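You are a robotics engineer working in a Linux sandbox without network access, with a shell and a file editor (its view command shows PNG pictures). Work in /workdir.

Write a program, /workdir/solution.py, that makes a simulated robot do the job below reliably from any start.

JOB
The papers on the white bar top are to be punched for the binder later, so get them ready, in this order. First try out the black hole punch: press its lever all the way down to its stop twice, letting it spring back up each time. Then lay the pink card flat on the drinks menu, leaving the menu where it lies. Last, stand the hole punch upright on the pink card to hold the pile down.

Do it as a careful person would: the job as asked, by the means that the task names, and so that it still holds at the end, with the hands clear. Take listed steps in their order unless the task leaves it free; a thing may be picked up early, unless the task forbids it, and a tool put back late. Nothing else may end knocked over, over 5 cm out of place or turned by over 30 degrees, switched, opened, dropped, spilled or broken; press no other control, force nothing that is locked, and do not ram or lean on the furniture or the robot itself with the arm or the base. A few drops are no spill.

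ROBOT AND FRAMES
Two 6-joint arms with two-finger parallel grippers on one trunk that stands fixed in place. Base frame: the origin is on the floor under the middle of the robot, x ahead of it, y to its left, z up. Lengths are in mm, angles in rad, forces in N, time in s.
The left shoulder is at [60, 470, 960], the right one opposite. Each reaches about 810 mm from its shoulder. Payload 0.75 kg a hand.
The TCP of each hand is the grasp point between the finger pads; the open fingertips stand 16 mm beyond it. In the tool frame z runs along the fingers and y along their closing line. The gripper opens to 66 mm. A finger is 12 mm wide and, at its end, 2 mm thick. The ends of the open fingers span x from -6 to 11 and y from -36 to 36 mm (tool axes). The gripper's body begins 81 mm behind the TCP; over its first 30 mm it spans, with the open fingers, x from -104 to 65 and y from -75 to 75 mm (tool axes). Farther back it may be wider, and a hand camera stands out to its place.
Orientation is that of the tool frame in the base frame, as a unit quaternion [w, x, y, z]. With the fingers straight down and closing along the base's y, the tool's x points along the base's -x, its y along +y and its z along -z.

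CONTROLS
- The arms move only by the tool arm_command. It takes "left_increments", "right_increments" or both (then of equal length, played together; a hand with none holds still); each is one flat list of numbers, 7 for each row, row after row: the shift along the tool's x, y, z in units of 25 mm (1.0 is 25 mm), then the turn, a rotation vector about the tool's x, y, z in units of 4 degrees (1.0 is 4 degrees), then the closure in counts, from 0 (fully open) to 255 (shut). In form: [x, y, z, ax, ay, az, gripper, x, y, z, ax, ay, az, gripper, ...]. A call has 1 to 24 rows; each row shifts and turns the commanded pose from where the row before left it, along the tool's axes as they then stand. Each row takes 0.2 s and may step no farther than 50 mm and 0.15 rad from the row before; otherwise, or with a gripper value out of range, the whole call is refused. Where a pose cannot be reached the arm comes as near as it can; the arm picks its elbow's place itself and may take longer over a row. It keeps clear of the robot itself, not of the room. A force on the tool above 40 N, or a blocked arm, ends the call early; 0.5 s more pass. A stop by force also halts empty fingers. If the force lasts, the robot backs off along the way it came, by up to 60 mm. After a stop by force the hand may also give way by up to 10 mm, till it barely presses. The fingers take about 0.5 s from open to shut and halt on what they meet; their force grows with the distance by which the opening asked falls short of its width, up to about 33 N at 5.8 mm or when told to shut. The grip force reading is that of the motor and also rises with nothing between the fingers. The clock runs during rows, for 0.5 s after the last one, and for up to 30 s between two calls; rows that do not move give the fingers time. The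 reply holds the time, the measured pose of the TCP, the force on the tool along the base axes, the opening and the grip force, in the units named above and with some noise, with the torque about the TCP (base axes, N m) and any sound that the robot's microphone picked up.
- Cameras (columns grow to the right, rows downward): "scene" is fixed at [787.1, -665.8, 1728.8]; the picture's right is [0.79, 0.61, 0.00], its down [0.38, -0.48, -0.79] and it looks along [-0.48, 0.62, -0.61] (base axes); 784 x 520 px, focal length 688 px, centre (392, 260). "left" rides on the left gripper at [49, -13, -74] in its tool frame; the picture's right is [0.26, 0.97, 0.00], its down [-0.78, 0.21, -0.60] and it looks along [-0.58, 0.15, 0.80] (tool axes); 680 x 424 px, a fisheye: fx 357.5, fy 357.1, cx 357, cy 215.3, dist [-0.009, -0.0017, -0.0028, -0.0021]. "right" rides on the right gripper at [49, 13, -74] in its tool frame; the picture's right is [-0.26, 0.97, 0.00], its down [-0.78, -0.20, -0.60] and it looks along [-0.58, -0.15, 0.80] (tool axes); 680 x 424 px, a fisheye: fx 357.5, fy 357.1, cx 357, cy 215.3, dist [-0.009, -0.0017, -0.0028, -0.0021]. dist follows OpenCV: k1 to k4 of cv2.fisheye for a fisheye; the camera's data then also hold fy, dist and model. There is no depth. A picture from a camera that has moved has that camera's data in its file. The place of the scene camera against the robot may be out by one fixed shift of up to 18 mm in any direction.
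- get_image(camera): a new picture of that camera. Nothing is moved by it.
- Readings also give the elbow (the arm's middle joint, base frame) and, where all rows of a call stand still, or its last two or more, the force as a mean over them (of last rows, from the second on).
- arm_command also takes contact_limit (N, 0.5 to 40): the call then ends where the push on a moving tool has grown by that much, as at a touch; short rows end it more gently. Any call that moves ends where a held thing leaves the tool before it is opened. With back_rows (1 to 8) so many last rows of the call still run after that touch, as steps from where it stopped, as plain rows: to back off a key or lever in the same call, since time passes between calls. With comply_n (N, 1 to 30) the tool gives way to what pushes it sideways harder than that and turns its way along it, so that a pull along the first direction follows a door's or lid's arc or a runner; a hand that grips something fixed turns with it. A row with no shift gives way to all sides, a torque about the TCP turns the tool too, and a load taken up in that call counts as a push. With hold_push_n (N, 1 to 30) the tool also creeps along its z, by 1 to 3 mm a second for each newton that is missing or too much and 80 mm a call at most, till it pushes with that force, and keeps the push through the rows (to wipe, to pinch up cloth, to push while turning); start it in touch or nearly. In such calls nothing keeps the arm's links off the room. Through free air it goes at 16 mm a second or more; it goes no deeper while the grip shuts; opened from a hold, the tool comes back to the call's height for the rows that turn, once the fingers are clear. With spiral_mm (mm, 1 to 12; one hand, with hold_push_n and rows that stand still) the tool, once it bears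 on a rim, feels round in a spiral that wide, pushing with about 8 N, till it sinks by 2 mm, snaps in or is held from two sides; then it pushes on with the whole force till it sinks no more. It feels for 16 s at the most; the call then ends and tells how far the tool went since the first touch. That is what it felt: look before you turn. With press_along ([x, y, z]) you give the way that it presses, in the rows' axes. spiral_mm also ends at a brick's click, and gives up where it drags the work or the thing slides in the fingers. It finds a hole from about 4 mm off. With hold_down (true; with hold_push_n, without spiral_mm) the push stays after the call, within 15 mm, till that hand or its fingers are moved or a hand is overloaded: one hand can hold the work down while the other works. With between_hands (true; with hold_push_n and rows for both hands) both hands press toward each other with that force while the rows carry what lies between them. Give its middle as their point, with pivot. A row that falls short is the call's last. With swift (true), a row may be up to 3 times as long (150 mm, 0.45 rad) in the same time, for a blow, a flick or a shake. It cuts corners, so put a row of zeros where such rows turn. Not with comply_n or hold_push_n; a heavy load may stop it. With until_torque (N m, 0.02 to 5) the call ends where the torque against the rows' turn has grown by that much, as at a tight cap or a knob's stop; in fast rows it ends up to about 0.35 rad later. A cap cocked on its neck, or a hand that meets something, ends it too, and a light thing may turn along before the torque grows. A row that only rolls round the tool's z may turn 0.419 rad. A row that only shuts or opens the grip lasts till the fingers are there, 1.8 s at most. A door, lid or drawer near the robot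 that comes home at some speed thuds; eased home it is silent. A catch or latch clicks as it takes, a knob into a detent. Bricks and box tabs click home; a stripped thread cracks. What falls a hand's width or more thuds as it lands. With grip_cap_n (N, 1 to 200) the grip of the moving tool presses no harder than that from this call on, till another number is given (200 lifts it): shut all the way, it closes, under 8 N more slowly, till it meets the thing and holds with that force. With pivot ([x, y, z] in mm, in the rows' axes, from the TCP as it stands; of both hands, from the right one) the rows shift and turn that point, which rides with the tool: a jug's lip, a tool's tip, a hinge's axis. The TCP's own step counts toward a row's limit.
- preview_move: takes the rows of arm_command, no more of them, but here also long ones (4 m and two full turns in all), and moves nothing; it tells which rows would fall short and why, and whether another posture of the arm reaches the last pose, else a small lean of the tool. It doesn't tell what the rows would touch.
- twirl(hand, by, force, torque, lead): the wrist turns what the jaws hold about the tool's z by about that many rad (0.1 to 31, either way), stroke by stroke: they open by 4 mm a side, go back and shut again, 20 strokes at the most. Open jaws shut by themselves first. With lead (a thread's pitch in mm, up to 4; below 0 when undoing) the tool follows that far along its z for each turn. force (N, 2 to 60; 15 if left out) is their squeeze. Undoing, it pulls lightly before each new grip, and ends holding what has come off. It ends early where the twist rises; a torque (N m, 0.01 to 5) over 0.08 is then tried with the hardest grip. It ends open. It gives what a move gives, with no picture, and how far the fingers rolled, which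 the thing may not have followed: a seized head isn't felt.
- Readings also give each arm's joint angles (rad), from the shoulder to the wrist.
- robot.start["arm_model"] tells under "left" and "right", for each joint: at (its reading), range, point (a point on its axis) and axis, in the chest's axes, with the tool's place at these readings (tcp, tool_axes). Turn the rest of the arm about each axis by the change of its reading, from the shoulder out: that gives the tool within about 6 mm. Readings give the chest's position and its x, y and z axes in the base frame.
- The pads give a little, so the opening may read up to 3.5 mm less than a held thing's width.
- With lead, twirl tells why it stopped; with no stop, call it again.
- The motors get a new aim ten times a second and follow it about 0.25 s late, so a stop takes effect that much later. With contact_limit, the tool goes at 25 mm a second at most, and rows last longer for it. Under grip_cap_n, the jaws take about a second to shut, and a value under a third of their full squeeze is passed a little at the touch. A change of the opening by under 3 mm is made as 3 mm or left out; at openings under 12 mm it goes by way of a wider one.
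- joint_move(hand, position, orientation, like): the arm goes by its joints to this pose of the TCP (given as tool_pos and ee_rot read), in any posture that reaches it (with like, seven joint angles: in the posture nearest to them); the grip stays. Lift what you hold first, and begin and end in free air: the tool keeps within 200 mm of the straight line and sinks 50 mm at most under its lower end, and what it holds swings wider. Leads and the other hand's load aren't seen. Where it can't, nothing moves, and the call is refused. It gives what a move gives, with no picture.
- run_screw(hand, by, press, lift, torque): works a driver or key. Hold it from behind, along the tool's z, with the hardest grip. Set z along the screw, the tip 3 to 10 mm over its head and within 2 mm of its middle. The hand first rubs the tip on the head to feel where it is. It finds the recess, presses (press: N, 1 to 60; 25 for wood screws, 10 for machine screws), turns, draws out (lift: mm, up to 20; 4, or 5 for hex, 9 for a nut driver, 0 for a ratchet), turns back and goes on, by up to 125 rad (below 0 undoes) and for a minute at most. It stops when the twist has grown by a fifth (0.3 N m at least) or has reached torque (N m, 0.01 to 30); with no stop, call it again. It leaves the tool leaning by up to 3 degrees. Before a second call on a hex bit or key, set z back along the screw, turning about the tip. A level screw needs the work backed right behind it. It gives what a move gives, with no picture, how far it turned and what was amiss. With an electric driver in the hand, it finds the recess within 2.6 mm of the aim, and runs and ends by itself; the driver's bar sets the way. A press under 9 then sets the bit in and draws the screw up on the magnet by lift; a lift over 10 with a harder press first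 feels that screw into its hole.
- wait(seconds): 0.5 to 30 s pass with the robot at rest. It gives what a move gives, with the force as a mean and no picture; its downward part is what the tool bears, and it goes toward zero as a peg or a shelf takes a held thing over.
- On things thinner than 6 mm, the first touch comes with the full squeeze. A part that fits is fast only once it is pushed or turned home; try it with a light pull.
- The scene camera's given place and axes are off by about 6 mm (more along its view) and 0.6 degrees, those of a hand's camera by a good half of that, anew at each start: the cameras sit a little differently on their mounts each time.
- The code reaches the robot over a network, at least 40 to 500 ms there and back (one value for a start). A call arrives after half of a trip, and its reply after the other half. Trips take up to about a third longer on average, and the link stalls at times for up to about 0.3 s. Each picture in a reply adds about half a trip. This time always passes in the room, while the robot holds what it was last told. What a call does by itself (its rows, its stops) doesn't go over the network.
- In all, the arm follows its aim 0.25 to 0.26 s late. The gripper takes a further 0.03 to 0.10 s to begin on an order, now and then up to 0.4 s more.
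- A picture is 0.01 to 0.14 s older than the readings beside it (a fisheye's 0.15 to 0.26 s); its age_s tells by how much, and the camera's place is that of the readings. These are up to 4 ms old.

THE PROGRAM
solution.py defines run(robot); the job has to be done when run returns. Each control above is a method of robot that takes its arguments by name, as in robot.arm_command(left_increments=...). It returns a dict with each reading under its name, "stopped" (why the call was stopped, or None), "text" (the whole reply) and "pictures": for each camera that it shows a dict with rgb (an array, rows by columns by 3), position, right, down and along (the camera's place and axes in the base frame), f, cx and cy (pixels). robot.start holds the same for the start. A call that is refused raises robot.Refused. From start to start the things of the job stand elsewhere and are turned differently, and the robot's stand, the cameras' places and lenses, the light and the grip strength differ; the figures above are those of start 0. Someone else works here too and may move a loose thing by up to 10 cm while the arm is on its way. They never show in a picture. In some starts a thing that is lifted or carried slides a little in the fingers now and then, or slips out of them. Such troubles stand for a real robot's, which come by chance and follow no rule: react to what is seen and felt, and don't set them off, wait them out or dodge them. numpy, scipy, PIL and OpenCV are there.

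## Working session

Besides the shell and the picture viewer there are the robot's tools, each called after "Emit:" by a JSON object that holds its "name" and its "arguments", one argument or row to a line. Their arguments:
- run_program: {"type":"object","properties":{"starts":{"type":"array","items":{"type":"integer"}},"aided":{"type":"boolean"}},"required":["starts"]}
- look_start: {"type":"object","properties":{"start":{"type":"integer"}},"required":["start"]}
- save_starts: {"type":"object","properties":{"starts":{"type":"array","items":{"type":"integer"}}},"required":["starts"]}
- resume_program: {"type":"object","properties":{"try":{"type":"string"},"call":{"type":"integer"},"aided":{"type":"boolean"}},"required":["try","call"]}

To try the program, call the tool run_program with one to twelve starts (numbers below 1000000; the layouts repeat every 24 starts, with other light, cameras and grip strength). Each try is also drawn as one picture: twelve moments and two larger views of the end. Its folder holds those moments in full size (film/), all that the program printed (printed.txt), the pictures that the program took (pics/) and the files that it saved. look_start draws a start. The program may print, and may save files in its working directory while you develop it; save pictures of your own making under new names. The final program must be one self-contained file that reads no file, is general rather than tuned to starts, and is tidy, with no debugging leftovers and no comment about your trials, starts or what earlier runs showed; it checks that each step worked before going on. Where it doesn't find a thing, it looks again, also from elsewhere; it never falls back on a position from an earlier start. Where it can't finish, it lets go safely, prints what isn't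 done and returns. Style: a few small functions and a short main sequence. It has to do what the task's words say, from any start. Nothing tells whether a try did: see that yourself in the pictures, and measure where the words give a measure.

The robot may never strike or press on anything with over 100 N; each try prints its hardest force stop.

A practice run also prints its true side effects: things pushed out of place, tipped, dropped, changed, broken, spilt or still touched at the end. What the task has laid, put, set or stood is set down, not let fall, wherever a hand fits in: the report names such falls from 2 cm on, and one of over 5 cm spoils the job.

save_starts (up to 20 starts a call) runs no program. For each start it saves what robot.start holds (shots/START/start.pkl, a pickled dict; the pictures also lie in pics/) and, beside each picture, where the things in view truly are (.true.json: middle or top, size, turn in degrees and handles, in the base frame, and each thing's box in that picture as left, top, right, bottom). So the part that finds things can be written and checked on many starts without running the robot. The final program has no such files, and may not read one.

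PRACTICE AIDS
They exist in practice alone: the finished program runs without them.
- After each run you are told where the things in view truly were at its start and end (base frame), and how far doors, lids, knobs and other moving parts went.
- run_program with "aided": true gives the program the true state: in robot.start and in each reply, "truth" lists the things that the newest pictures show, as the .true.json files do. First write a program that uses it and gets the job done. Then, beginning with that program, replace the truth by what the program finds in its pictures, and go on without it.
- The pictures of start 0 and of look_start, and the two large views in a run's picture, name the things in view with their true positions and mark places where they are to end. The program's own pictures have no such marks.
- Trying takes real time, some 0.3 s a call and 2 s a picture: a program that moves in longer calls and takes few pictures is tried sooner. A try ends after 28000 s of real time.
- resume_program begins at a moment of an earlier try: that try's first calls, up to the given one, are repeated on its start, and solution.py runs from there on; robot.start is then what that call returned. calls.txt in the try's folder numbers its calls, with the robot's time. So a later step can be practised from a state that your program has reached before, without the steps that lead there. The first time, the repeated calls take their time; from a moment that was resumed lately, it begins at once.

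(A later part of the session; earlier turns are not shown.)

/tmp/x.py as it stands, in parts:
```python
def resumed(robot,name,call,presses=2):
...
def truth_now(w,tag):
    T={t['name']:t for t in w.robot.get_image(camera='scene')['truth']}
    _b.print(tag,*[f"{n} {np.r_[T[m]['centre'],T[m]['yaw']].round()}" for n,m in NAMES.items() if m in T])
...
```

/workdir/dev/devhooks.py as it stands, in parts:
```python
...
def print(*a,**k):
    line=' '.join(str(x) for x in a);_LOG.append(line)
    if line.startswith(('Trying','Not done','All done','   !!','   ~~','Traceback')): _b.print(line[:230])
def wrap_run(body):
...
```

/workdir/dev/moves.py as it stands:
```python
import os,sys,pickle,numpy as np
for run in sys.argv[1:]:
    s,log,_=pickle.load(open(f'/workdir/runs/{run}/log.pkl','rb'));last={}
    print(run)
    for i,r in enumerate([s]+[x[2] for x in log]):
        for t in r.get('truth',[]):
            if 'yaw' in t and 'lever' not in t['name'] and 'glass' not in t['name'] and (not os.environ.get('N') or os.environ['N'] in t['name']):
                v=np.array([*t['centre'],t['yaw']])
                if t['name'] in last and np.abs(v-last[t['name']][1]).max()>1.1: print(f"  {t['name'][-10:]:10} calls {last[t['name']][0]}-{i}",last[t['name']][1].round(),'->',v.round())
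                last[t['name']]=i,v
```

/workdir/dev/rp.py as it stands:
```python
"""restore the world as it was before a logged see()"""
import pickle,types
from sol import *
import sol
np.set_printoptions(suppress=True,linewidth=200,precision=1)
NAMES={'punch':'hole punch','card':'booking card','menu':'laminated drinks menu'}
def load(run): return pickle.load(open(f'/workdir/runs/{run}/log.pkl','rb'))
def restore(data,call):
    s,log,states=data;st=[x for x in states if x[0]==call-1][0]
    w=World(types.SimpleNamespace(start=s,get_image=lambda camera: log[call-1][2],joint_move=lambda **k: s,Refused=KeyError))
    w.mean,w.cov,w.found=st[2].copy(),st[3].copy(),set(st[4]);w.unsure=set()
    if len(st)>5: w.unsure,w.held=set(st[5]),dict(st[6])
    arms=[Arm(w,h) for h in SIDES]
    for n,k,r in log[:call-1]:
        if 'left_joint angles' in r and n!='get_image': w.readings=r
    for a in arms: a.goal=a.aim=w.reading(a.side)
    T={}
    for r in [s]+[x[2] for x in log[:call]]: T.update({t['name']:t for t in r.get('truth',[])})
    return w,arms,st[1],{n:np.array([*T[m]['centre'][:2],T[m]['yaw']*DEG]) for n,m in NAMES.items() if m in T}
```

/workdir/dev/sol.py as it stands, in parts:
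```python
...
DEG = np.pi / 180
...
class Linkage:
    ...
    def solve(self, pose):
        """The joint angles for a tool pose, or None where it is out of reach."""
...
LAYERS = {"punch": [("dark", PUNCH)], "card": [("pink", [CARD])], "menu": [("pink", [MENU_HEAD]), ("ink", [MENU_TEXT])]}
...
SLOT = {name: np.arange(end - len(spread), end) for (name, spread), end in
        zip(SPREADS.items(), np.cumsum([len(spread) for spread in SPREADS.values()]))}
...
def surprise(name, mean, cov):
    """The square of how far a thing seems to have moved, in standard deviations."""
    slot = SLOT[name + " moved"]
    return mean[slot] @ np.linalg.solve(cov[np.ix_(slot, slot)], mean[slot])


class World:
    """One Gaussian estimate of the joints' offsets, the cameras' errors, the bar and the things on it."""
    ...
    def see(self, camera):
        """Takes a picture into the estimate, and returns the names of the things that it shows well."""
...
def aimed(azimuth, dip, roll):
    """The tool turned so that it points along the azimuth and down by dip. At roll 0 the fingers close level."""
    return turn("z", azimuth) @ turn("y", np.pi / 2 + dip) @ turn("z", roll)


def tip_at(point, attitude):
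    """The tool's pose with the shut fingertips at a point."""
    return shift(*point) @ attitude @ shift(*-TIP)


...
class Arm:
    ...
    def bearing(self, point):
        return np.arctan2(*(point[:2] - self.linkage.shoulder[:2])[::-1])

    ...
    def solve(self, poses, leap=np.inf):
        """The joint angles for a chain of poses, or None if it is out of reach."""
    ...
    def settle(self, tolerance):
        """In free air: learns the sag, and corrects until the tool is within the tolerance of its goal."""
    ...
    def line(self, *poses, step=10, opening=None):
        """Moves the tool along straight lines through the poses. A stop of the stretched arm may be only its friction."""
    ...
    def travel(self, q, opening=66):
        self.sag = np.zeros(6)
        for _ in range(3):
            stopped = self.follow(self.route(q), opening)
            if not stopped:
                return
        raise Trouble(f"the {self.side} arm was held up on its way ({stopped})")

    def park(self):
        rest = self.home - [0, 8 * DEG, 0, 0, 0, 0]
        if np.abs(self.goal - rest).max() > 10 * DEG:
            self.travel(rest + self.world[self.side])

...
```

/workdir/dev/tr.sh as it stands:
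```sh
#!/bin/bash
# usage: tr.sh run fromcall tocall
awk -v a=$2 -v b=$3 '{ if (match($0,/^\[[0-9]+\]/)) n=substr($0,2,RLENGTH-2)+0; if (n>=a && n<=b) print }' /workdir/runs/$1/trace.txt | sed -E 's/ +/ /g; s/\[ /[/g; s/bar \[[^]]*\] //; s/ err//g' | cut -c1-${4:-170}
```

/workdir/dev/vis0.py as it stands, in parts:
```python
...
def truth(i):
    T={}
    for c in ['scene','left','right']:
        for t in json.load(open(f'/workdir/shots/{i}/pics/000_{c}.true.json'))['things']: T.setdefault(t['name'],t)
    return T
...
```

```bash
cd /workdir/dev; N=punch python3 moves.py 015_start35 015_start42; ./tr.sh 015_start35 53 82 200; cat an16.py
```

```text
015_start35
  hole punch calls 28-29 [ 389.  217. 1054.    6.] -> [ 449.  227. 1054.   -3.]
  hole punch calls 29-30 [ 449.  227. 1054.   -3.] -> [ 476.  231. 1054.   -6.]
  hole punch calls 130-131 [ 476.  231. 1055.   -7.] -> [ 471.  228. 1077.   -8.]
  hole punch calls 131-132 [ 471.  228. 1077.   -8.] -> [ 470.  225. 1079.   -9.]
  hole punch calls 132-133 [ 470.  225. 1079.   -9.] -> [ 470.  226. 1084.   -9.]
  hole punch calls 133-134 [ 470.  226. 1084.   -9.] -> [ 487.  -12. 1085.  -66.]
  hole punch calls 135-136 [ 487.  -12. 1085.  -66.] -> [ 489.  -14. 1061.  -66.]
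  hole punch calls 136-137 [ 489.  -14. 1061.  -66.] -> [ 489.  -12. 1057.  -68.]
015_start42
  hole punch calls 28-29 [ 436.  255. 1054.  -44.] -> [ 486.  289. 1054.  -46.]
  hole punch calls 29-30 [ 486.  289. 1054.  -46.] -> [ 513.  307. 1054.  -47.]
  hole punch calls 129-130 [ 513.  307. 1054.  -47.] -> [ 513.  306. 1082.  -47.]
  hole punch calls 130-131 [ 513.  306. 1082.  -47.] -> [ 512.  306. 1088.  -47.]
  hole punch calls 131-132 [ 512.  306. 1088.  -47.] -> [ 547.   91. 1092.  -91.]
  hole punch calls 133-134 [ 547.   90. 1092.  -91.] -> [ 548.   90. 1057.  -91.]
[53] t=98 see s cp punch [-5.2 -7. 89.7] card [-3.3 -0.7 0.3] menu [-0.8 -2.7 -0.8] lev 1035.4
== press_lever t=98 call 53
[54] t=101 travel l tip [483.3 230.2 133. ] miss [0.1 -0.4 -0.6] dq [0.1 0.1 -0.1 -0.1 0.1 -0.1] F [17.5, -10.2, 13.8] w 0.0 25.6
[55] t=101 see l m punch [-4.2 -7.5 89.6] card [-3. -1.2 0.3] menu [-0.1 -3.2 -0.9] lev 1035.3
[56] t=101 see s cp punch [-2.4 -7.9 89.6] card [-3. -1. 0.3] menu [-0.1 -3.3 -0.9] lev 1035.3
[57] t=104 line l tip [503.4 219.9 78.2] miss [-0.1 0.2 0.1] dq [-0.1 0. -0.1 0.2 0.1 -0.2] F [2.9, -1.4, 7.2] w 0.0 26.2
[58] t=105 line l tip [509.8 216.5 61.1] miss [-1.2 -2.4 8.7] dq [0.2 -0.5 -0.5 0.2 0. 0.3] F [4.4, -5.2, 19.7] w 0.0 26.4
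[59] t=106 line l tip [509.9 216.5 61.3] miss [-1.2 -2.4 12.9] dq [0.2 -0.8 -0.8 0.2 0.1 -0.1] F [4.7, -4.8, 20.4] w 0.0 25.9
[60] t=107 line l tip [510. 216.5 61.4] miss [-1. -2.4 17. ] dq [0.2 -1. -1.2 0.2 0.3 -0.1] F [7.8, -6.7, 20.6] w 0.0 25.6
[61] t=107 line l tip [509.8 216.2 61.6] miss [-1.2 -2.7 21.2] dq [0.2 -1.3 -1.4 0.3 0.3 -0.1] F [7.8, -7.1, 21.9] w 0.0 26.4
[62] t=108 line l tip [510. 215.7 60.7] miss [-1. -3.2 24.3] dq [0.2 -1.5 -1.4 0.4 0. -0.2] F [7.0, -6.5, 23.4] w 0.0 25.7
[63] t=109 line l tip [509.8 215.2 58.9] miss [-1.2 -3.7 26.5] dq [0.2 -1.8 -1.2 0.6 -0.3 -0.2] F [8.5, -8.2, 25.7] w 0.0 25.9
[64] t=110 line l tip [509.7 214.2 58.3] miss [-1.4 -4.7 29.9] dq [0.3 -2.2 -1.1 0.6 -0.7 -0.2] F [8.4, -7.5, 27.9] w 0.0 25.7
[65] t=111 line l tip [509.8 214.1 57.2] miss [-1.2 -4.8 32.8] dq [0.3 -2.2 -1.6 0.5 -0.3 -0.2] F [3.8, -5.2, 28.4] w 0.0 25.2
[66] t=111 line l tip [510. 212.9 55.3] miss [-1.1 -6. 34.9] dq [0.5 -2.4 -1.5 0.5 -0.7 -0. ] F [5.2, -5.5, 37.4] w 0.0 25.5
[67] t=114 line l tip [486.3 229. 132.3] miss [0.3 -0.6 -1.5] dq [0. 0.2 -0.1 0. 0.1 0.1] F [-0.6, 1.7, -9.5] w 0.0 26.6
[68] t=114 see l m punch [-2.4 -7.9 89.6] card [-2.8 -1.2 0.2] menu [0.2 -3.5 -0.9] lev 1035.4
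[69] t=114 see s c punch [-2.4 -7.9 89.6] card [-2.9 -1.1 0.2] menu [0.1 -3.6 -0.9] lev 1035.4
[70] t=120 travel l tip [457.1 234.6 126.5] miss [1.9 0.3 -0.3] dq [-0. 0.7 -1. -0.2 0.6 0. ] F [-18.3, 4.9, -15.6] w 66.0 0.1
[71] t=120 see l e punch [-2.4 -7.9 89.6] card [-2.9 -1.2 0.2] menu [0.1 -3.7 -0.9] lev 1035.4
[72] t=120 see s cm punch [-2.4 -7.9 89.6] card [-3. -1.2 0.2] menu [0.1 -3.8 -0.9] lev 1035.4
[73] t=124 travel l tip [418.5 207.6 114.3] miss [1.6 -0.8 -0.1] dq [0. 0.4 -0.5 -0.1 0.1 0.3] F [17.5, -9.6, 14.5] w 66.0 0.1
[74] t=124 see l m punch [-2.4 -7.9 89.6] card [-3. -1.1 0.2] menu [0. -3.8 -0.9] lev 1035.4
[75] t=124 see s c punch [-2.4 -7.9 89.6] card [-3. -1. 0.2] menu [0. -3.8 -0.9] lev 1035.4
[76] t=129 travel l tip [413.8 254.7 109.1] miss [1.2 -0.7 0.6] dq [-0. 0.5 -0.8 -0. 0.4 0.1] F [-4.4, 3.7, -2.8] w 66.0 0.1
[77] t=129 see l m punch [-2.4 -7.9 89.6] card [-3. -1. 0.3] menu [-0. -3.8 -0.9] lev 1035.4
[78] t=129 see s c punch [-2.4 -7.9 89.6] card [-3.1 -0.9 0.3] menu [-0. -3.9 -0.9] lev 1035.3
[79] t=134 travel l tip [278.2 463.8 139.2] miss [1.7 0. 0.6] dq [0. 0.3 -0.3 -0. 0. -0.2] F [9.9, -0.9, 10.0] w 66.0 0.0
[81] t=141 travel r tip [389.9 112.6 95.5] miss [-0.3 0.3 -1.7] dq [0. 0.1 -0. -0.2 0.2 0. ] F [-13.1, -18.3, -5.1] w 66.0 0.1
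[82] t=141 see r mp punch [0.6 -4.4 -1.4] card [-2.5 -0.6 0.3] menu [0.3 -3.7 -0.8] lev 1035.6
== slide_card t=141 call 82
import re,os,sys
from rp import *
for run in sorted(os.listdir('/workdir/runs')):
    f=f'/workdir/runs/{run}/trace.txt'
    if not os.path.exists(f) or run<(sys.argv[1] if sys.argv[1:] else '007'): continue
    L=open(f).read().split('\n');s,log,st=load(run)
    tr={}
    for i,r in enumerate([s]+[x[2] for x in log]):
        for t in r.get('truth',[]):
            if t['name']=='booking card': tr[i]=np.array(t['centre'])
    for i,l in enumerate(L):
        if l.startswith('== slide_card'):
            blk=[]
            for m in L[i+1:]:
                if m.startswith('=='): break
                blk.append(m)
            ln=[m for m in blk if ' line ' in m]
            def P(m): return int(m[1:m.index(']')]),[np.array(x.replace(',',' ').split(),float) for x in re.findall(r'\[([^\]]*)\]',m)[1:]],m.split(' line ')[1][0]
            ln=[P(m) for m in ln];k=[j for j in range(1,len(ln)) if ln[j][1][0][2]>30 and ln[j-1][1][0][2]<12]
            if not k: continue
            a,b=ln[k[0]-1],ln[k[0]];h='right' if a[2]=='r' else 'left';r=log[a[0]-1][2]
            R=Rotation.from_quat(np.roll(r[h+'_ee_rot'],-1)).as_matrix();az=np.arctan2(R[1,2],R[0,2]);dip=-np.arcsin(R[2,2]);Q=aimed(az,dip,0)[:3,:3].T@R
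            c0=tr[max(j for j in tr if j<=a[0])];c1=tr[min([j for j in tr if j>=b[0]] or [max(tr)])];d=(b[1][0]-a[1][0])[:2]
            print(run,a[2],f'x {c0[0]:.0f} az {az/DEG:.0f} dip {dip/DEG:.0f} roll {np.arctan2(Q[1,0],Q[0,0])/DEG:.0f} miss {a[1][1][2]:.0f} Fz {a[1][3][2]:.0f} asked {np.linalg.norm(d):.0f} got {np.linalg.norm((c1-c0)[:2]):.0f}')
```

```bash
cd /workdir/dev; export OMP_NUM_THREADS=1; python3 an16.py 012 | grep -v start47; python3 an16.py 015_start47 | head -4; cat fitdbg.py; python3 fitdbg.py 015_start35 52 53 55 56 68 69
```

```text
012_start25 r x 452 az 44 dip 65 roll 11 miss 14 Fz 21 asked 75 got 61
012_start25 r x 392 az 48 dip 66 roll 12 miss 13 Fz 22 asked 29 got 21
012_start25 r x 372 az 48 dip 66 roll 11 miss 12 Fz 21 asked 8 got 3
012_start26 r x 465 az 38 dip 65 roll 6 miss 11 Fz 21 asked 99 got 81
012_start26 r x 385 az 40 dip 65 roll 6 miss 11 Fz 22 asked 33 got 26
012_start28 r x 397 az 44 dip 63 roll 8 miss 12 Fz 22 asked 32 got 25
012_start28 r x 373 az 44 dip 63 roll 8 miss 11 Fz 22 asked 8 got 4
012_start30 r x 411 az 38 dip 64 roll -2 miss 12 Fz 20 asked 32 got 24
012_start30 r x 388 az 39 dip 64 roll -3 miss 12 Fz 23 asked 23 got 18
012_start32 r x 415 az 41 dip 64 roll 4 miss 13 Fz 22 asked 55 got 47
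012_start32 r x 369 az 43 dip 65 roll 4 miss 12 Fz 22 asked 23 got 18
012_start33 r x 449 az 17 dip 64 roll -10 miss 12 Fz 20 asked 69 got 60
012_start33 r x 391 az 18 dip 65 roll -12 miss 11 Fz 25 asked 26 got 21
012_start35 r x 462 az 17 dip 64 roll -3 miss 11 Fz 23 asked 83 got 73
012_start35 r x 391 az 19 dip 64 roll -4 miss 10 Fz 24 asked 25 got 20
012_start36 r x 397 az 34 dip 62 roll -6 miss 12 Fz 27 asked 32 got 26
012_start37 r x 598 az 28 dip 42 roll -6 miss 14 Fz 19 asked 235 got 3
012_start37 r x 596 az 28 dip 44 roll -6 miss 13 Fz 19 asked 232 got 2
012_start37 r x 594 az 28 dip 43 roll -6 miss 14 Fz 15 asked 232 got 2
012_start37 r x 592 az 29 dip 44 roll -5 miss 13 Fz 17 asked 229 got 2
012_start37 r x 591 az 28 dip 43 roll -5 miss 13 Fz 18 asked 228 got 3
012_start37 r x 589 az 27 dip 54 roll -6 miss 14 Fz 18 asked 224 got 148
012_start37 r x 443 az 31 dip 64 roll -8 miss 10 Fz 22 asked 77 got 64
012_start37 r x 380 az 33 dip 64 roll -8 miss 9 Fz 20 asked 25 got 21
012_start38 r x 524 az 26 dip 65 roll 3 miss 12 Fz 14 asked 146 got 121
012_start38 r x 404 az 29 dip 65 roll 2 miss 10 Fz 22 asked 40 got 33
012_start39 r x 548 az 36 dip 51 roll 2 miss 12 Fz 17 asked 187 got 164
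012_start39 r x 385 az 44 dip 61 roll 3 miss 12 Fz 22 asked 40 got 33
012_start39 r x 353 az 46 dip 61 roll 3 miss 12 Fz 22 asked 7 got 3
012_start40 r x 382 az 29 dip 64 roll 4 miss 11 Fz 24 asked 37 got 30
015_start27 r x 472 az 35 dip 65 roll -2 miss 10 Fz 19 asked 126 got 102
015_start27 r x 371 az 40 dip 64 roll -2 miss 10 Fz 13 asked 38 got 31
015_start27 r x 341 az 40 dip 64 roll -3 miss 11 Fz 24 asked 8 got 5
015_start31 r x 465 az 15 dip 62 roll -3 miss 11 Fz 20 asked 88 got 77
015_start31 r x 390 az 17 dip 62 roll -2 miss 10 Fz 22 asked 25 got 21
015_start34 r x 515 az 18 dip 64 roll -1 miss 12 Fz 18 asked 147 got 132
015_start34 r x 384 az 22 dip 63 roll 0 miss 11 Fz 26 asked 29 got 26
015_start35 r x 462 az 17 dip 63 roll -3 miss 10 Fz 23 asked 83 got 75
015_start35 r x 389 az 20 dip 64 roll -4 miss 10 Fz 24 asked 23 got 19
015_start37 r x 599 az 27 dip 50 roll -6 miss 14 Fz 21 asked 234 got 203
015_start37 r x 398 az 33 dip 64 roll -7 miss 11 Fz 22 asked 30 got 24
015_start37 r x 375 az 34 dip 64 roll -8 miss 10 Fz 21 asked 20 got 14
015_start41 r x 619 az 33 dip 52 roll 6 miss 13 Fz 12 asked 248 got 225
015_start41 r x 395 az 43 dip 65 roll 7 miss 12 Fz 22 asked 39 got 33
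015_start42 r x 517 az 42 dip 57 roll 4 miss 12 Fz 18 asked 89 got 77
015_start42 r x 441 az 45 dip 64 roll 4 miss 11 Fz 19 asked 27 got 21
015_start43 r x 391 az 38 dip 63 roll 4 miss 10 Fz 24 asked 35 got 29
015_start44 r x 410 az 7 dip 66 roll -3 miss 10 Fz 26 asked 33 got 27
015_start44 r x 385 az 8 dip 66 roll -4 miss 10 Fz 26 asked 20 got 16
015_start45 r x 510 az 14 dip 64 roll -7 miss 12 Fz 22 asked 98 got 86
015_start45 r x 426 az 15 dip 65 roll -8 miss 11 Fz 25 asked 26 got 21
015_start46 r x 527 az 27 dip 61 roll -2 miss 12 Fz 12 asked 168 got 145
015_start46 r x 383 az 33 dip 61 roll -3 miss 10 Fz 23 asked 37 got 30
015_start47 r x 427 az 9 dip 62 roll 5 miss 10 Fz 23 asked 59 got 7
015_start47 r x 420 az 8 dip 62 roll 5 miss 11 Fz 21 asked 51 got 4
015_start47 r x 416 az 9 dip 62 roll 5 miss 10 Fz 23 asked 47 got 5
015_start47 r x 411 az 9 dip 63 roll 4 miss 10 Fz 24 asked 43 got 8
import sys
from rp import *
run=sys.argv[1];data=load(run)
_fit=World.fit
def fit(w,p,name,g,sp):
    f=_fit(w,p,name,g,sp)
    if name in LAYERS: print('    ',name,'share %.2f cover %.2f'%(f.share,f.cover),'moved',f.mean[SLOT[name+' moved']]/[1,1,DEG],'surprise %.0f'%surprise(name,f.mean,f.cov))
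    return f
World.fit=fit
for c in map(int,sys.argv[2:]):
    w,arms,cam,T=restore(data,c);print(c,cam,'unsure',w.unsure);print('  ->',w.see(cam))
52 left unsure {'punch'}
     punch share 0.46 cover 0.44 moved [ 0.4 -2.4  0.2] surprise 0
     punch share 0.32 cover 0.56 moved [  9.8 -10.1 -85.7] surprise 21
  -> set()
53 scene unsure {'punch'}
     punch share 0.86 cover 0.44 moved [-0.3  1.7  0.4] surprise 0
     punch share 0.36 cover 0.63 moved [  -8.    11.1 -154.6] surprise 67
     punch share 0.68 cover 0.47 moved [-5.  -1.9 93.2] surprise 24
     punch share 0.57 cover 0.54 moved [ -0.    1.8 178.1] surprise 88
     punch share 0.40 cover 0.50 moved [ -3.3   8.6 -19.3] surprise 1
     card share 0.99 cover 1.00 moved [0.1 0.2 0. ] surprise 0
  -> {'card', 'punch'}
55 left unsure set()
     menu share 0.94 cover 1.52 moved [-3.2 -0.5  0.1] surprise 3
  -> {'menu'}
56 scene unsure set()
     punch share 0.73 cover 0.31 moved [ 9.8 -1.4 -0. ] surprise 10
     card share 0.99 cover 1.00 moved [0.  0.2 0. ] surprise 0
  -> {'card', 'punch'}
68 left unsure {'punch'}
     menu share 0.98 cover 1.30 moved [-2.1 -0.2  0.1] surprise 2
  -> {'menu'}
69 scene unsure {'punch'}
     punch share 0.72 cover 0.31 moved [ 9.3 -1.3  0.3] surprise 0
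     card share 0.99 cover 1.00 moved [ 0.   0.2 -0. ] surprise 0
  -> {'card'}
```

```bash
cd /workdir/dev; cat resume.py; cat e9.py; cat mk.sh; cat ed.py; cat rp.py
```

```text
def resumed(robot,name,call,presses=2):
    s,log,states=pickle.load(open(f'/workdir/runs/{name}/log.pkl','rb'));robot.start=s;robot.n=0
    w=World(robot);home={h:w.reading(h) for h in SIDES};st=[x for x in states if x[0]>=call][0]
    w.mean,w.cov,w.found,w.unsure,w.presses=st[2].copy(),st[3].copy(),set(st[4]),set(),presses
    mounts={h:inverse(w.linkages[h].pose(home[h]))@Picture(s,h).given for h in SIDES}
    for n,k,r in log[:call]:
        if n!='get_image': w.readings=r
    arms=[Arm(w,h) for h in SIDES]
    for a in arms: a.home,a.mount=home[a.side],mounts[a.side];a.opening=round(w.readings[a.side+'_width'])
    return w,arms
def truth_now(w,tag):
    T={t['name']:t for t in w.robot.get_image(camera='scene')['truth']}
    _b.print(tag,*[f"{n} {np.r_[T[m]['centre'],T[m]['yaw']].round()}" for n,m in NAMES.items() if m in T])
def body(robot):
    w,arms=resumed(robot,'012_start37',55);a=arms[1];arms[0].park();truth_now(w,'start')
    for k,(dip,roll) in enumerate(((47,0),(50,0),(52,0),(45,40),(45,-40),(48,90),(55,90),(65,0),(65,40))):
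        d=np.array([-8,25*(1 if k%2 else -1),0])
        p=np.r_[w['card'][:2],w.level+1.5];att=aimed(a.bearing(p),dip*DEG,roll*DEG)
        q=a.linkage.solve(tip_at(p+[0,0,30],att))
        if q is None: _b.print('unreachable',dip);continue
        a.travel(q,0);a.line(tip_at(p+[0,0,8],att));a.settle(2)
        for depth in (10,15,20):
            a.line(tip_at(p-[0,0,depth],att))
            if a.tip[2]>apply(a.pose,TIP)[2]+6: break
        a.line(tip_at(p+d-[0,0,depth],att),tip_at(p+d+[0,0,30],att),step=8)
        w.touched('card',w['card']+d);w.see(a.side);w.see('scene');truth_now(w,f'dip {dip} roll {roll} {d} depth {depth}')
run=wrap_run(body)
#!/bin/bash
cd /workdir/dev; ./build.sh; cat sol.py devhooks.py e6.py $1 > ../solution.py; python3 -c "import ast;ast.parse(open('/workdir/solution.py').read())"; python3 -m pyflakes sol.py 2>/dev/null
def edit(p,*pairs):
    s=open(p).read()
    for a,b in pairs:
        assert s.count(a)==1,(p,a,s.count(a))
        s=s.replace(a,b)
    open(p,'w').write(s)
def between(p,a,b,new):
    s=open(p).read();i=s.index(a);j=s.index(b,i) if b else len(s);open(p,'w').write(s[:i]+new+s[j:])
"""restore the world as it was before a logged see()"""
import pickle,types
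from sol import *
import sol
np.set_printoptions(suppress=True,linewidth=200,precision=1)
NAMES={'punch':'hole punch','card':'booking card','menu':'laminated drinks menu'}
def load(run): return pickle.load(open(f'/workdir/runs/{run}/log.pkl','rb'))
def restore(data,call):
    s,log,states=data;st=[x for x in states if x[0]==call-1][0]
    w=World(types.SimpleNamespace(start=s,get_image=lambda camera: log[call-1][2],joint_move=lambda **k: s,Refused=KeyError))
    w.mean,w.cov,w.found=st[2].copy(),st[3].copy(),set(st[4]);w.unsure=set()
    if len(st)>5: w.unsure,w.held=set(st[5]),dict(st[6])
    arms=[Arm(w,h) for h in SIDES]
    for n,k,r in log[:call-1]:
        if 'left_joint angles' in r and n!='get_image': w.readings=r
    for a in arms: a.goal=a.aim=w.reading(a.side)
    T={}
    for r in [s]+[x[2] for x in log[:call]]: T.update({t['name']:t for t in r.get('truth',[])})
    return w,arms,st[1],{n:np.array([*T[m]['centre'][:2],T[m]['yaw']*DEG]) for n,m in NAMES.items() if m in T}
```

```bash
cd /workdir/dev; cat > e10.py <<'EOF'
def card_true(w):
    t=w.robot.truth['booking card'];return np.r_[t['centre'][:2],t['yaw']*DEG]
def body(robot):
    w,arms=resumed(robot,'015_start47',69);a=arms[1];arms[0].park();truth_now(w,'start')
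    off=w['card']-card_true(w);off[2]=0
    cfgs=[(65,0,0,10,0),(65,0,0,4,0),(65,0,0,20,0),(75,0,0,10,0),(85,0,0,10,0),(90,0,0,10,0),(55,0,0,10,0),(65,8,0,10,0),(65,-8,0,10,0),(65,40,0,10,0),(65,90,0,10,0),(80,90,0,10,0),(65,0,25,10,0),(65,0,0,10,20),(80,0,0,10,20),(65,180,0,10,0)]
    for k,(dip,roll,swing,depth,op) in enumerate(cfgs):
      out=[]
      for d in (np.array([-20,0,0]),np.array([20,0,0])):
        c0=card_true(w);p=np.r_[(c0+off)[:2],w.level+1.5];att=aimed(a.bearing(p)+swing*DEG,dip*DEG,roll*DEG)
        q=a.linkage.solve(tip_at(p+[0,0,30],att))
        if q is None: _b.print('unreachable',dip,roll);break
        if d[0]<0: a.travel(q,op)
        a.line(tip_at(p+[0,0,8],att));a.settle(2)
        a.line(tip_at(p-[0,0,depth],att));F=w.readings['right_ft_force'];t0=a.tip;c1=card_true(w)
        a.line(tip_at(p+d-[0,0,depth],att),step=8);F2=w.readings['right_ft_force'];t1=a.tip;c2=card_true(w)
        a.line(tip_at(p+d+[0,0,20],att))
        out.append(f'F {F} {F2} tip {(t1-t0)[:2]} card {(c2-c1)[:2]} z {t1[2]-w.level:.1f}')
      _b.print(f'dip {dip} roll {roll} sw {swing} dep {depth} op {op}:',*out,sep='\n    ')
run=wrap_run(body)
EOF
cat resume.py e10.py > /tmp/x.py; ./mk.sh /tmp/x.py
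```

```text
(no output)
```

Emit:
{"name": "resume_program", "arguments": {
  "try": "015_start47",
  "call": 69,
  "aided": true
}}

```text
start 47: the program ran to its end; ended at 398 s after 153 calls; force stops 0; side effects: none; picture: runs/016_start47/film.png
truly, at the start (base frame, mm): hole punch lever middle [520.0, 75.0, 1093.0], turned to -0.0 degrees (shut 0.0, open 16.0); booking card middle [427.0, -440.0, 1036.0], turned -175.0 degrees; laminated drinks menu middle [393.0, -152.0, 1036.0], turned 168.0 degrees; hole punch middle [510.0, 74.0, 1054.0], turned 96.0 degrees; tall glass middle [690.0, -520.0, 1110.0], turned 180.0 degrees
truly, at the end (base frame, mm): hole punch lever middle [578.0, 25.0, 1093.0], turned to -0.0 degrees (shut 0.0, open 16.0); booking card middle [469.0, -435.0, 1036.0], turned -175.0 degrees; laminated drinks menu middle [393.0, -152.0, 1036.0], turned 168.0 degrees; hole punch middle [568.0, 22.0, 1054.0], turned 106.0 degrees; tall glass middle [690.0, -520.0, 1110.0], turned 180.0 degrees; tall glass middle [770.0, -460.0, 1110.0], turned 180.0 degrees; tall glass middle [750.0, -600.0, 1110.0], turned 180.0 degrees
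truly, parts that move: hole punch lever turns from 0 (shut) to 16 (open) degrees: -0 at the start, -0 to 16 on the way, -0 at the end
 F [-1.6, 0.0, 34.9] [15.9, -0.6, 24.5] tip [-17.3   1.1] card [-2.  0.] z 2.9
    F [-1.4, -1.8, 34.3] [-21.4, 0.0, 15.5] tip [17.6  0. ] card [6. 0.] z 3.0
dip 75 roll 0 sw 0 dep 10 op 0:
    F [3.8, 1.4, 20.7] [13.8, 0.5, 13.0] tip [-17.6   0.2] card [-4.  0.] z 2.2
    F [3.7, 0.9, 22.4] [-15.9, -0.1, 4.5] tip [18.5  1.2] card [9. 1.] z 1.2
dip 85 roll 0 sw 0 dep 10 op 0:
    F [8.1, -0.3, 20.6] [15.9, 0.0, 14.7] tip [-16.9   0.4] card [-7.  0.] z 0.7
    F [6.9, 0.2, 23.1] [-15.4, 0.4, 4.0] tip [17.6  0.4] card [17.  0.] z 0.8
dip 90 roll 0 sw 0 dep 10 op 0:
    F [12.7, 1.5, 14.9] [17.3, 0.2, 13.7] tip [-19.    0.9] card [-9.  0.] z 0.6
    F [7.3, -0.2, 23.5] [-17.1, 0.4, 5.4] tip [17.2  0.7] card [17.  1.] z -0.1
dip 55 roll 0 sw 0 dep 10 op 0:
    F [1.0, 0.3, 21.6] [13.7, 0.0, 11.2] tip [-18.8  -0.4] card [-2.  0.] z 4.0
    F [0.4, 1.0, 22.1] [-15.2, 0.6, 4.8] tip [19.8  0.1] card [6. 0.] z 3.4
dip 65 roll 8 sw 0 dep 10 op 0:
    F [2.8, -2.2, 21.7] [14.0, -0.5, 13.6] tip [-17.6   0.7] card [-3.  0.] z 3.4
    F [1.0, -0.4, 21.9] [-15.5, -0.3, 4.7] tip [18.2  1. ] card [4. 0.] z 3.3
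dip 65 roll -8 sw 0 dep 10 op 0:
    F [1.6, -0.8, 20.7] [13.2, 0.3, 11.9] tip [-17.2   0.2] card [-4.  0.] z 3.2
    F [3.1, -0.3, 21.9] [-14.7, 0.5, 3.7] tip [17.   0.7] card [4. 0.] z 2.6
dip 65 roll 40 sw 0 dep 10 op 0:
    F [1.5, 0.4, 21.6] [13.7, -0.6, 11.6] tip [-17.1   0.8] card [-2.  0.] z 2.6
    F [1.5, 0.5, 21.5] [-13.8, 0.5, 4.4] tip [19.   0.7] card [3. 1.] z 2.9
dip 65 roll 90 sw 0 dep 10 op 0:
    F [4.2, 1.3, 18.2] [12.1, 0.0, 9.1] tip [-18.6   0.4] card [-2.  0.] z 0.6
    F [2.7, 1.6, 17.8] [-13.2, -1.4, 2.3] tip [18.8  0.1] card [4. 0.] z 0.9
dip 80 roll 90 sw 0 dep 10 op 0:
    F [6.0, 0.2, 18.0] [14.8, -0.5, 10.4] tip [-18.8  -0.3] card [-3.  0.] z 0.9
    F [3.6, -0.4, 22.2] [-15.2, 0.7, 4.1] tip [17.7 -0.4] card [4. 0.] z 0.1
dip 65 roll 0 sw 25 dep 10 op 0:
    F [2.4, -1.6, 22.0] [14.4, 0.5, 13.0] tip [-16.8   0.3] card [-2.  0.] z 3.5
    F [2.5, -2.0, 22.1] [-11.3, -1.9, 7.3] tip [18.1  1.6] card [2. 0.] z 3.1
dip 65 roll 0 sw 0 dep 10 op 20:
    F [-2.9, 0.6, 17.7] [14.4, 0.1, 12.0] tip [-18.3   0.5] card [-5.  1.] z 3.2
    F [1.5, -0.9, 22.9] [-16.2, 0.0, 2.9] tip [18.3  0.9] card [3. 0.] z 2.8
dip 80 roll 0 sw 0 dep 10 op 20:
    F [6.0, -0.3, 17.9] [14.9, -0.4, 13.0] tip [-18.1  -0.6] card [-3.  0.] z 1.6
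    F [5.8, 0.6, 19.6] [-16.6, -0.5, 3.3] tip [18.9  0.5] card [5. 0.] z 1.3
unreachable 65 180
dip 65 roll 180 sw 0 dep 10 op 0:
```

```bash
cd /workdir/dev; export OMP_NUM_THREADS=1; N=punch python3 moves.py 015_start47 | head -5; cat > an18.py <<'EOF'
import sys,os
from rp import *
rec=[];cur=[]
_fit=World.fit
def fit(w,p,name,g,sp):
    f=_fit(w,p,name,g,sp)
    if name in LAYERS: cur.append((name,f.share,f.cover,surprise(name,f.mean,f.cov),f.mean[SLOT[name+' moved']].copy(),f.mean[SLOT[name]]+f.mean[SLOT[name+' moved']],name in w.found,name in w.unsure))
    return f
World.fit=fit
for run in sys.argv[2:]:
    data=load(run)
    for st in data[2]:
        c=st[0]+1
        w,arms,cam,T=restore(data,c);cur=[];seen=w.see(cam);rec.append((run,c,cam,cur,T,seen))
pickle.dump(rec,open(sys.argv[1],'wb'))
EOF
R=($(ls ../runs | grep -E '^01[25]_')); (python3 an18.py /tmp/f1.pkl ${R[@]:0:12} >/tmp/f1.log 2>&1 &) ; (python3 an18.py /tmp/f2.pkl ${R[@]:12} >/tmp/f2.log 2>&1 &)
python3 - <<'EOF'
import json,glob,numpy as np
for s in range(24):
    fs=glob.glob(f'/workdir/shots/{s}/pics/*scene.true.json')
    if not fs: continue
    T=json.load(open(fs[0]));T=T if isinstance(T,list) else T.get('things',T)
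    c=[t for t in T if t['name']=='booking card'][0]
    o=[(round(np.hypot(*(np.array(t['centre'][:2])-c['centre'][:2]))),t['name'],t['centre'][:2]) for t in T if t['name'] not in('booking card','hole punch','hole punch lever','laminated drinks menu')]
    print(s,c['centre'][:2],c['yaw'],min(o) if o else None)
EOF
```

```text
015_start47
  hole punch calls 7-8 [ 510.   74. 1054.   96.] -> [ 568.   22. 1054.  106.]
  hole punch calls 353-354 [ 568.   22. 1054.  106.] -> [ 605.   35. 1054.  128.]
  hole punch calls 367-368 [ 605.   35. 1054.  128.] -> [5.740e+02 1.000e+00 1.054e+03 1.580e+02]
  hole punch calls 385-386 [5.740e+02 1.000e+00 1.055e+03 1.590e+02] -> [ 572.    6. 1078.  161.]
0 [457.0, -283.0] -68.0 (359, 'tall glass', [735.0, -510.0])
1 [451.0, -191.0] 22.0 None
2 [464.0, -237.0] 60.0 (252, 'tall glass', [690.0, -349.0])
3 [471.0, -188.0] 20.0 (257, 'tall glass', [690.0, -322.0])
4 [396.0, -202.0] -148.0 (331, 'tall glass', [690.0, -354.0])
5 [419.0, -277.0] 109.0 (302, 'tall glass', [690.0, -411.0])
6 [410.0, -200.0] -144.0 (357, 'tall glass', [690.0, -421.0])
7 [463.0, -351.0] -135.0 (327, 'tall glass', [690.0, -586.0])
8 [414.0, -213.0] 107.0 (326, 'tall glass', [690.0, -387.0])
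9 [448.0, -314.0] -30.0 (263, 'tall glass', [690.0, -417.0])
10 [513.0, -340.0] 117.0 None
11 [460.0, -336.0] 155.0 (246, 'tall glass', [690.0, -422.0])
12 [396.0, -234.0] -157.0 None
13 [597.0, -218.0] -66.0 (263, 'tall glass', [690.0, -464.0])
14 [523.0, -302.0] 151.0 (203, 'tall glass', [690.0, -417.0])
15 [546.0, -205.0] 74.0 (241, 'tall glass', [690.0, -398.0])
16 [381.0, -305.0] -107.0 (353, 'tall glass', [690.0, -475.0])
17 [619.0, -206.0] -5.0 (277, 'tall glass', [730.0, -460.0])
18 [516.0, -125.0] -140.0 None
19 [390.0, -238.0] -178.0 (361, 'tall glass', [690.0, -438.0])
20 [409.0, -427.0] -29.0 (326, 'tall glass', [690.0, -592.0])
21 [510.0, -362.0] 69.0 None
22 [527.0, -256.0] -77.0 (196, 'tall glass', [648.0, -410.0])
23 [427.0, -440.0] -175.0 (275, 'tall glass', [690.0, -520.0])
```

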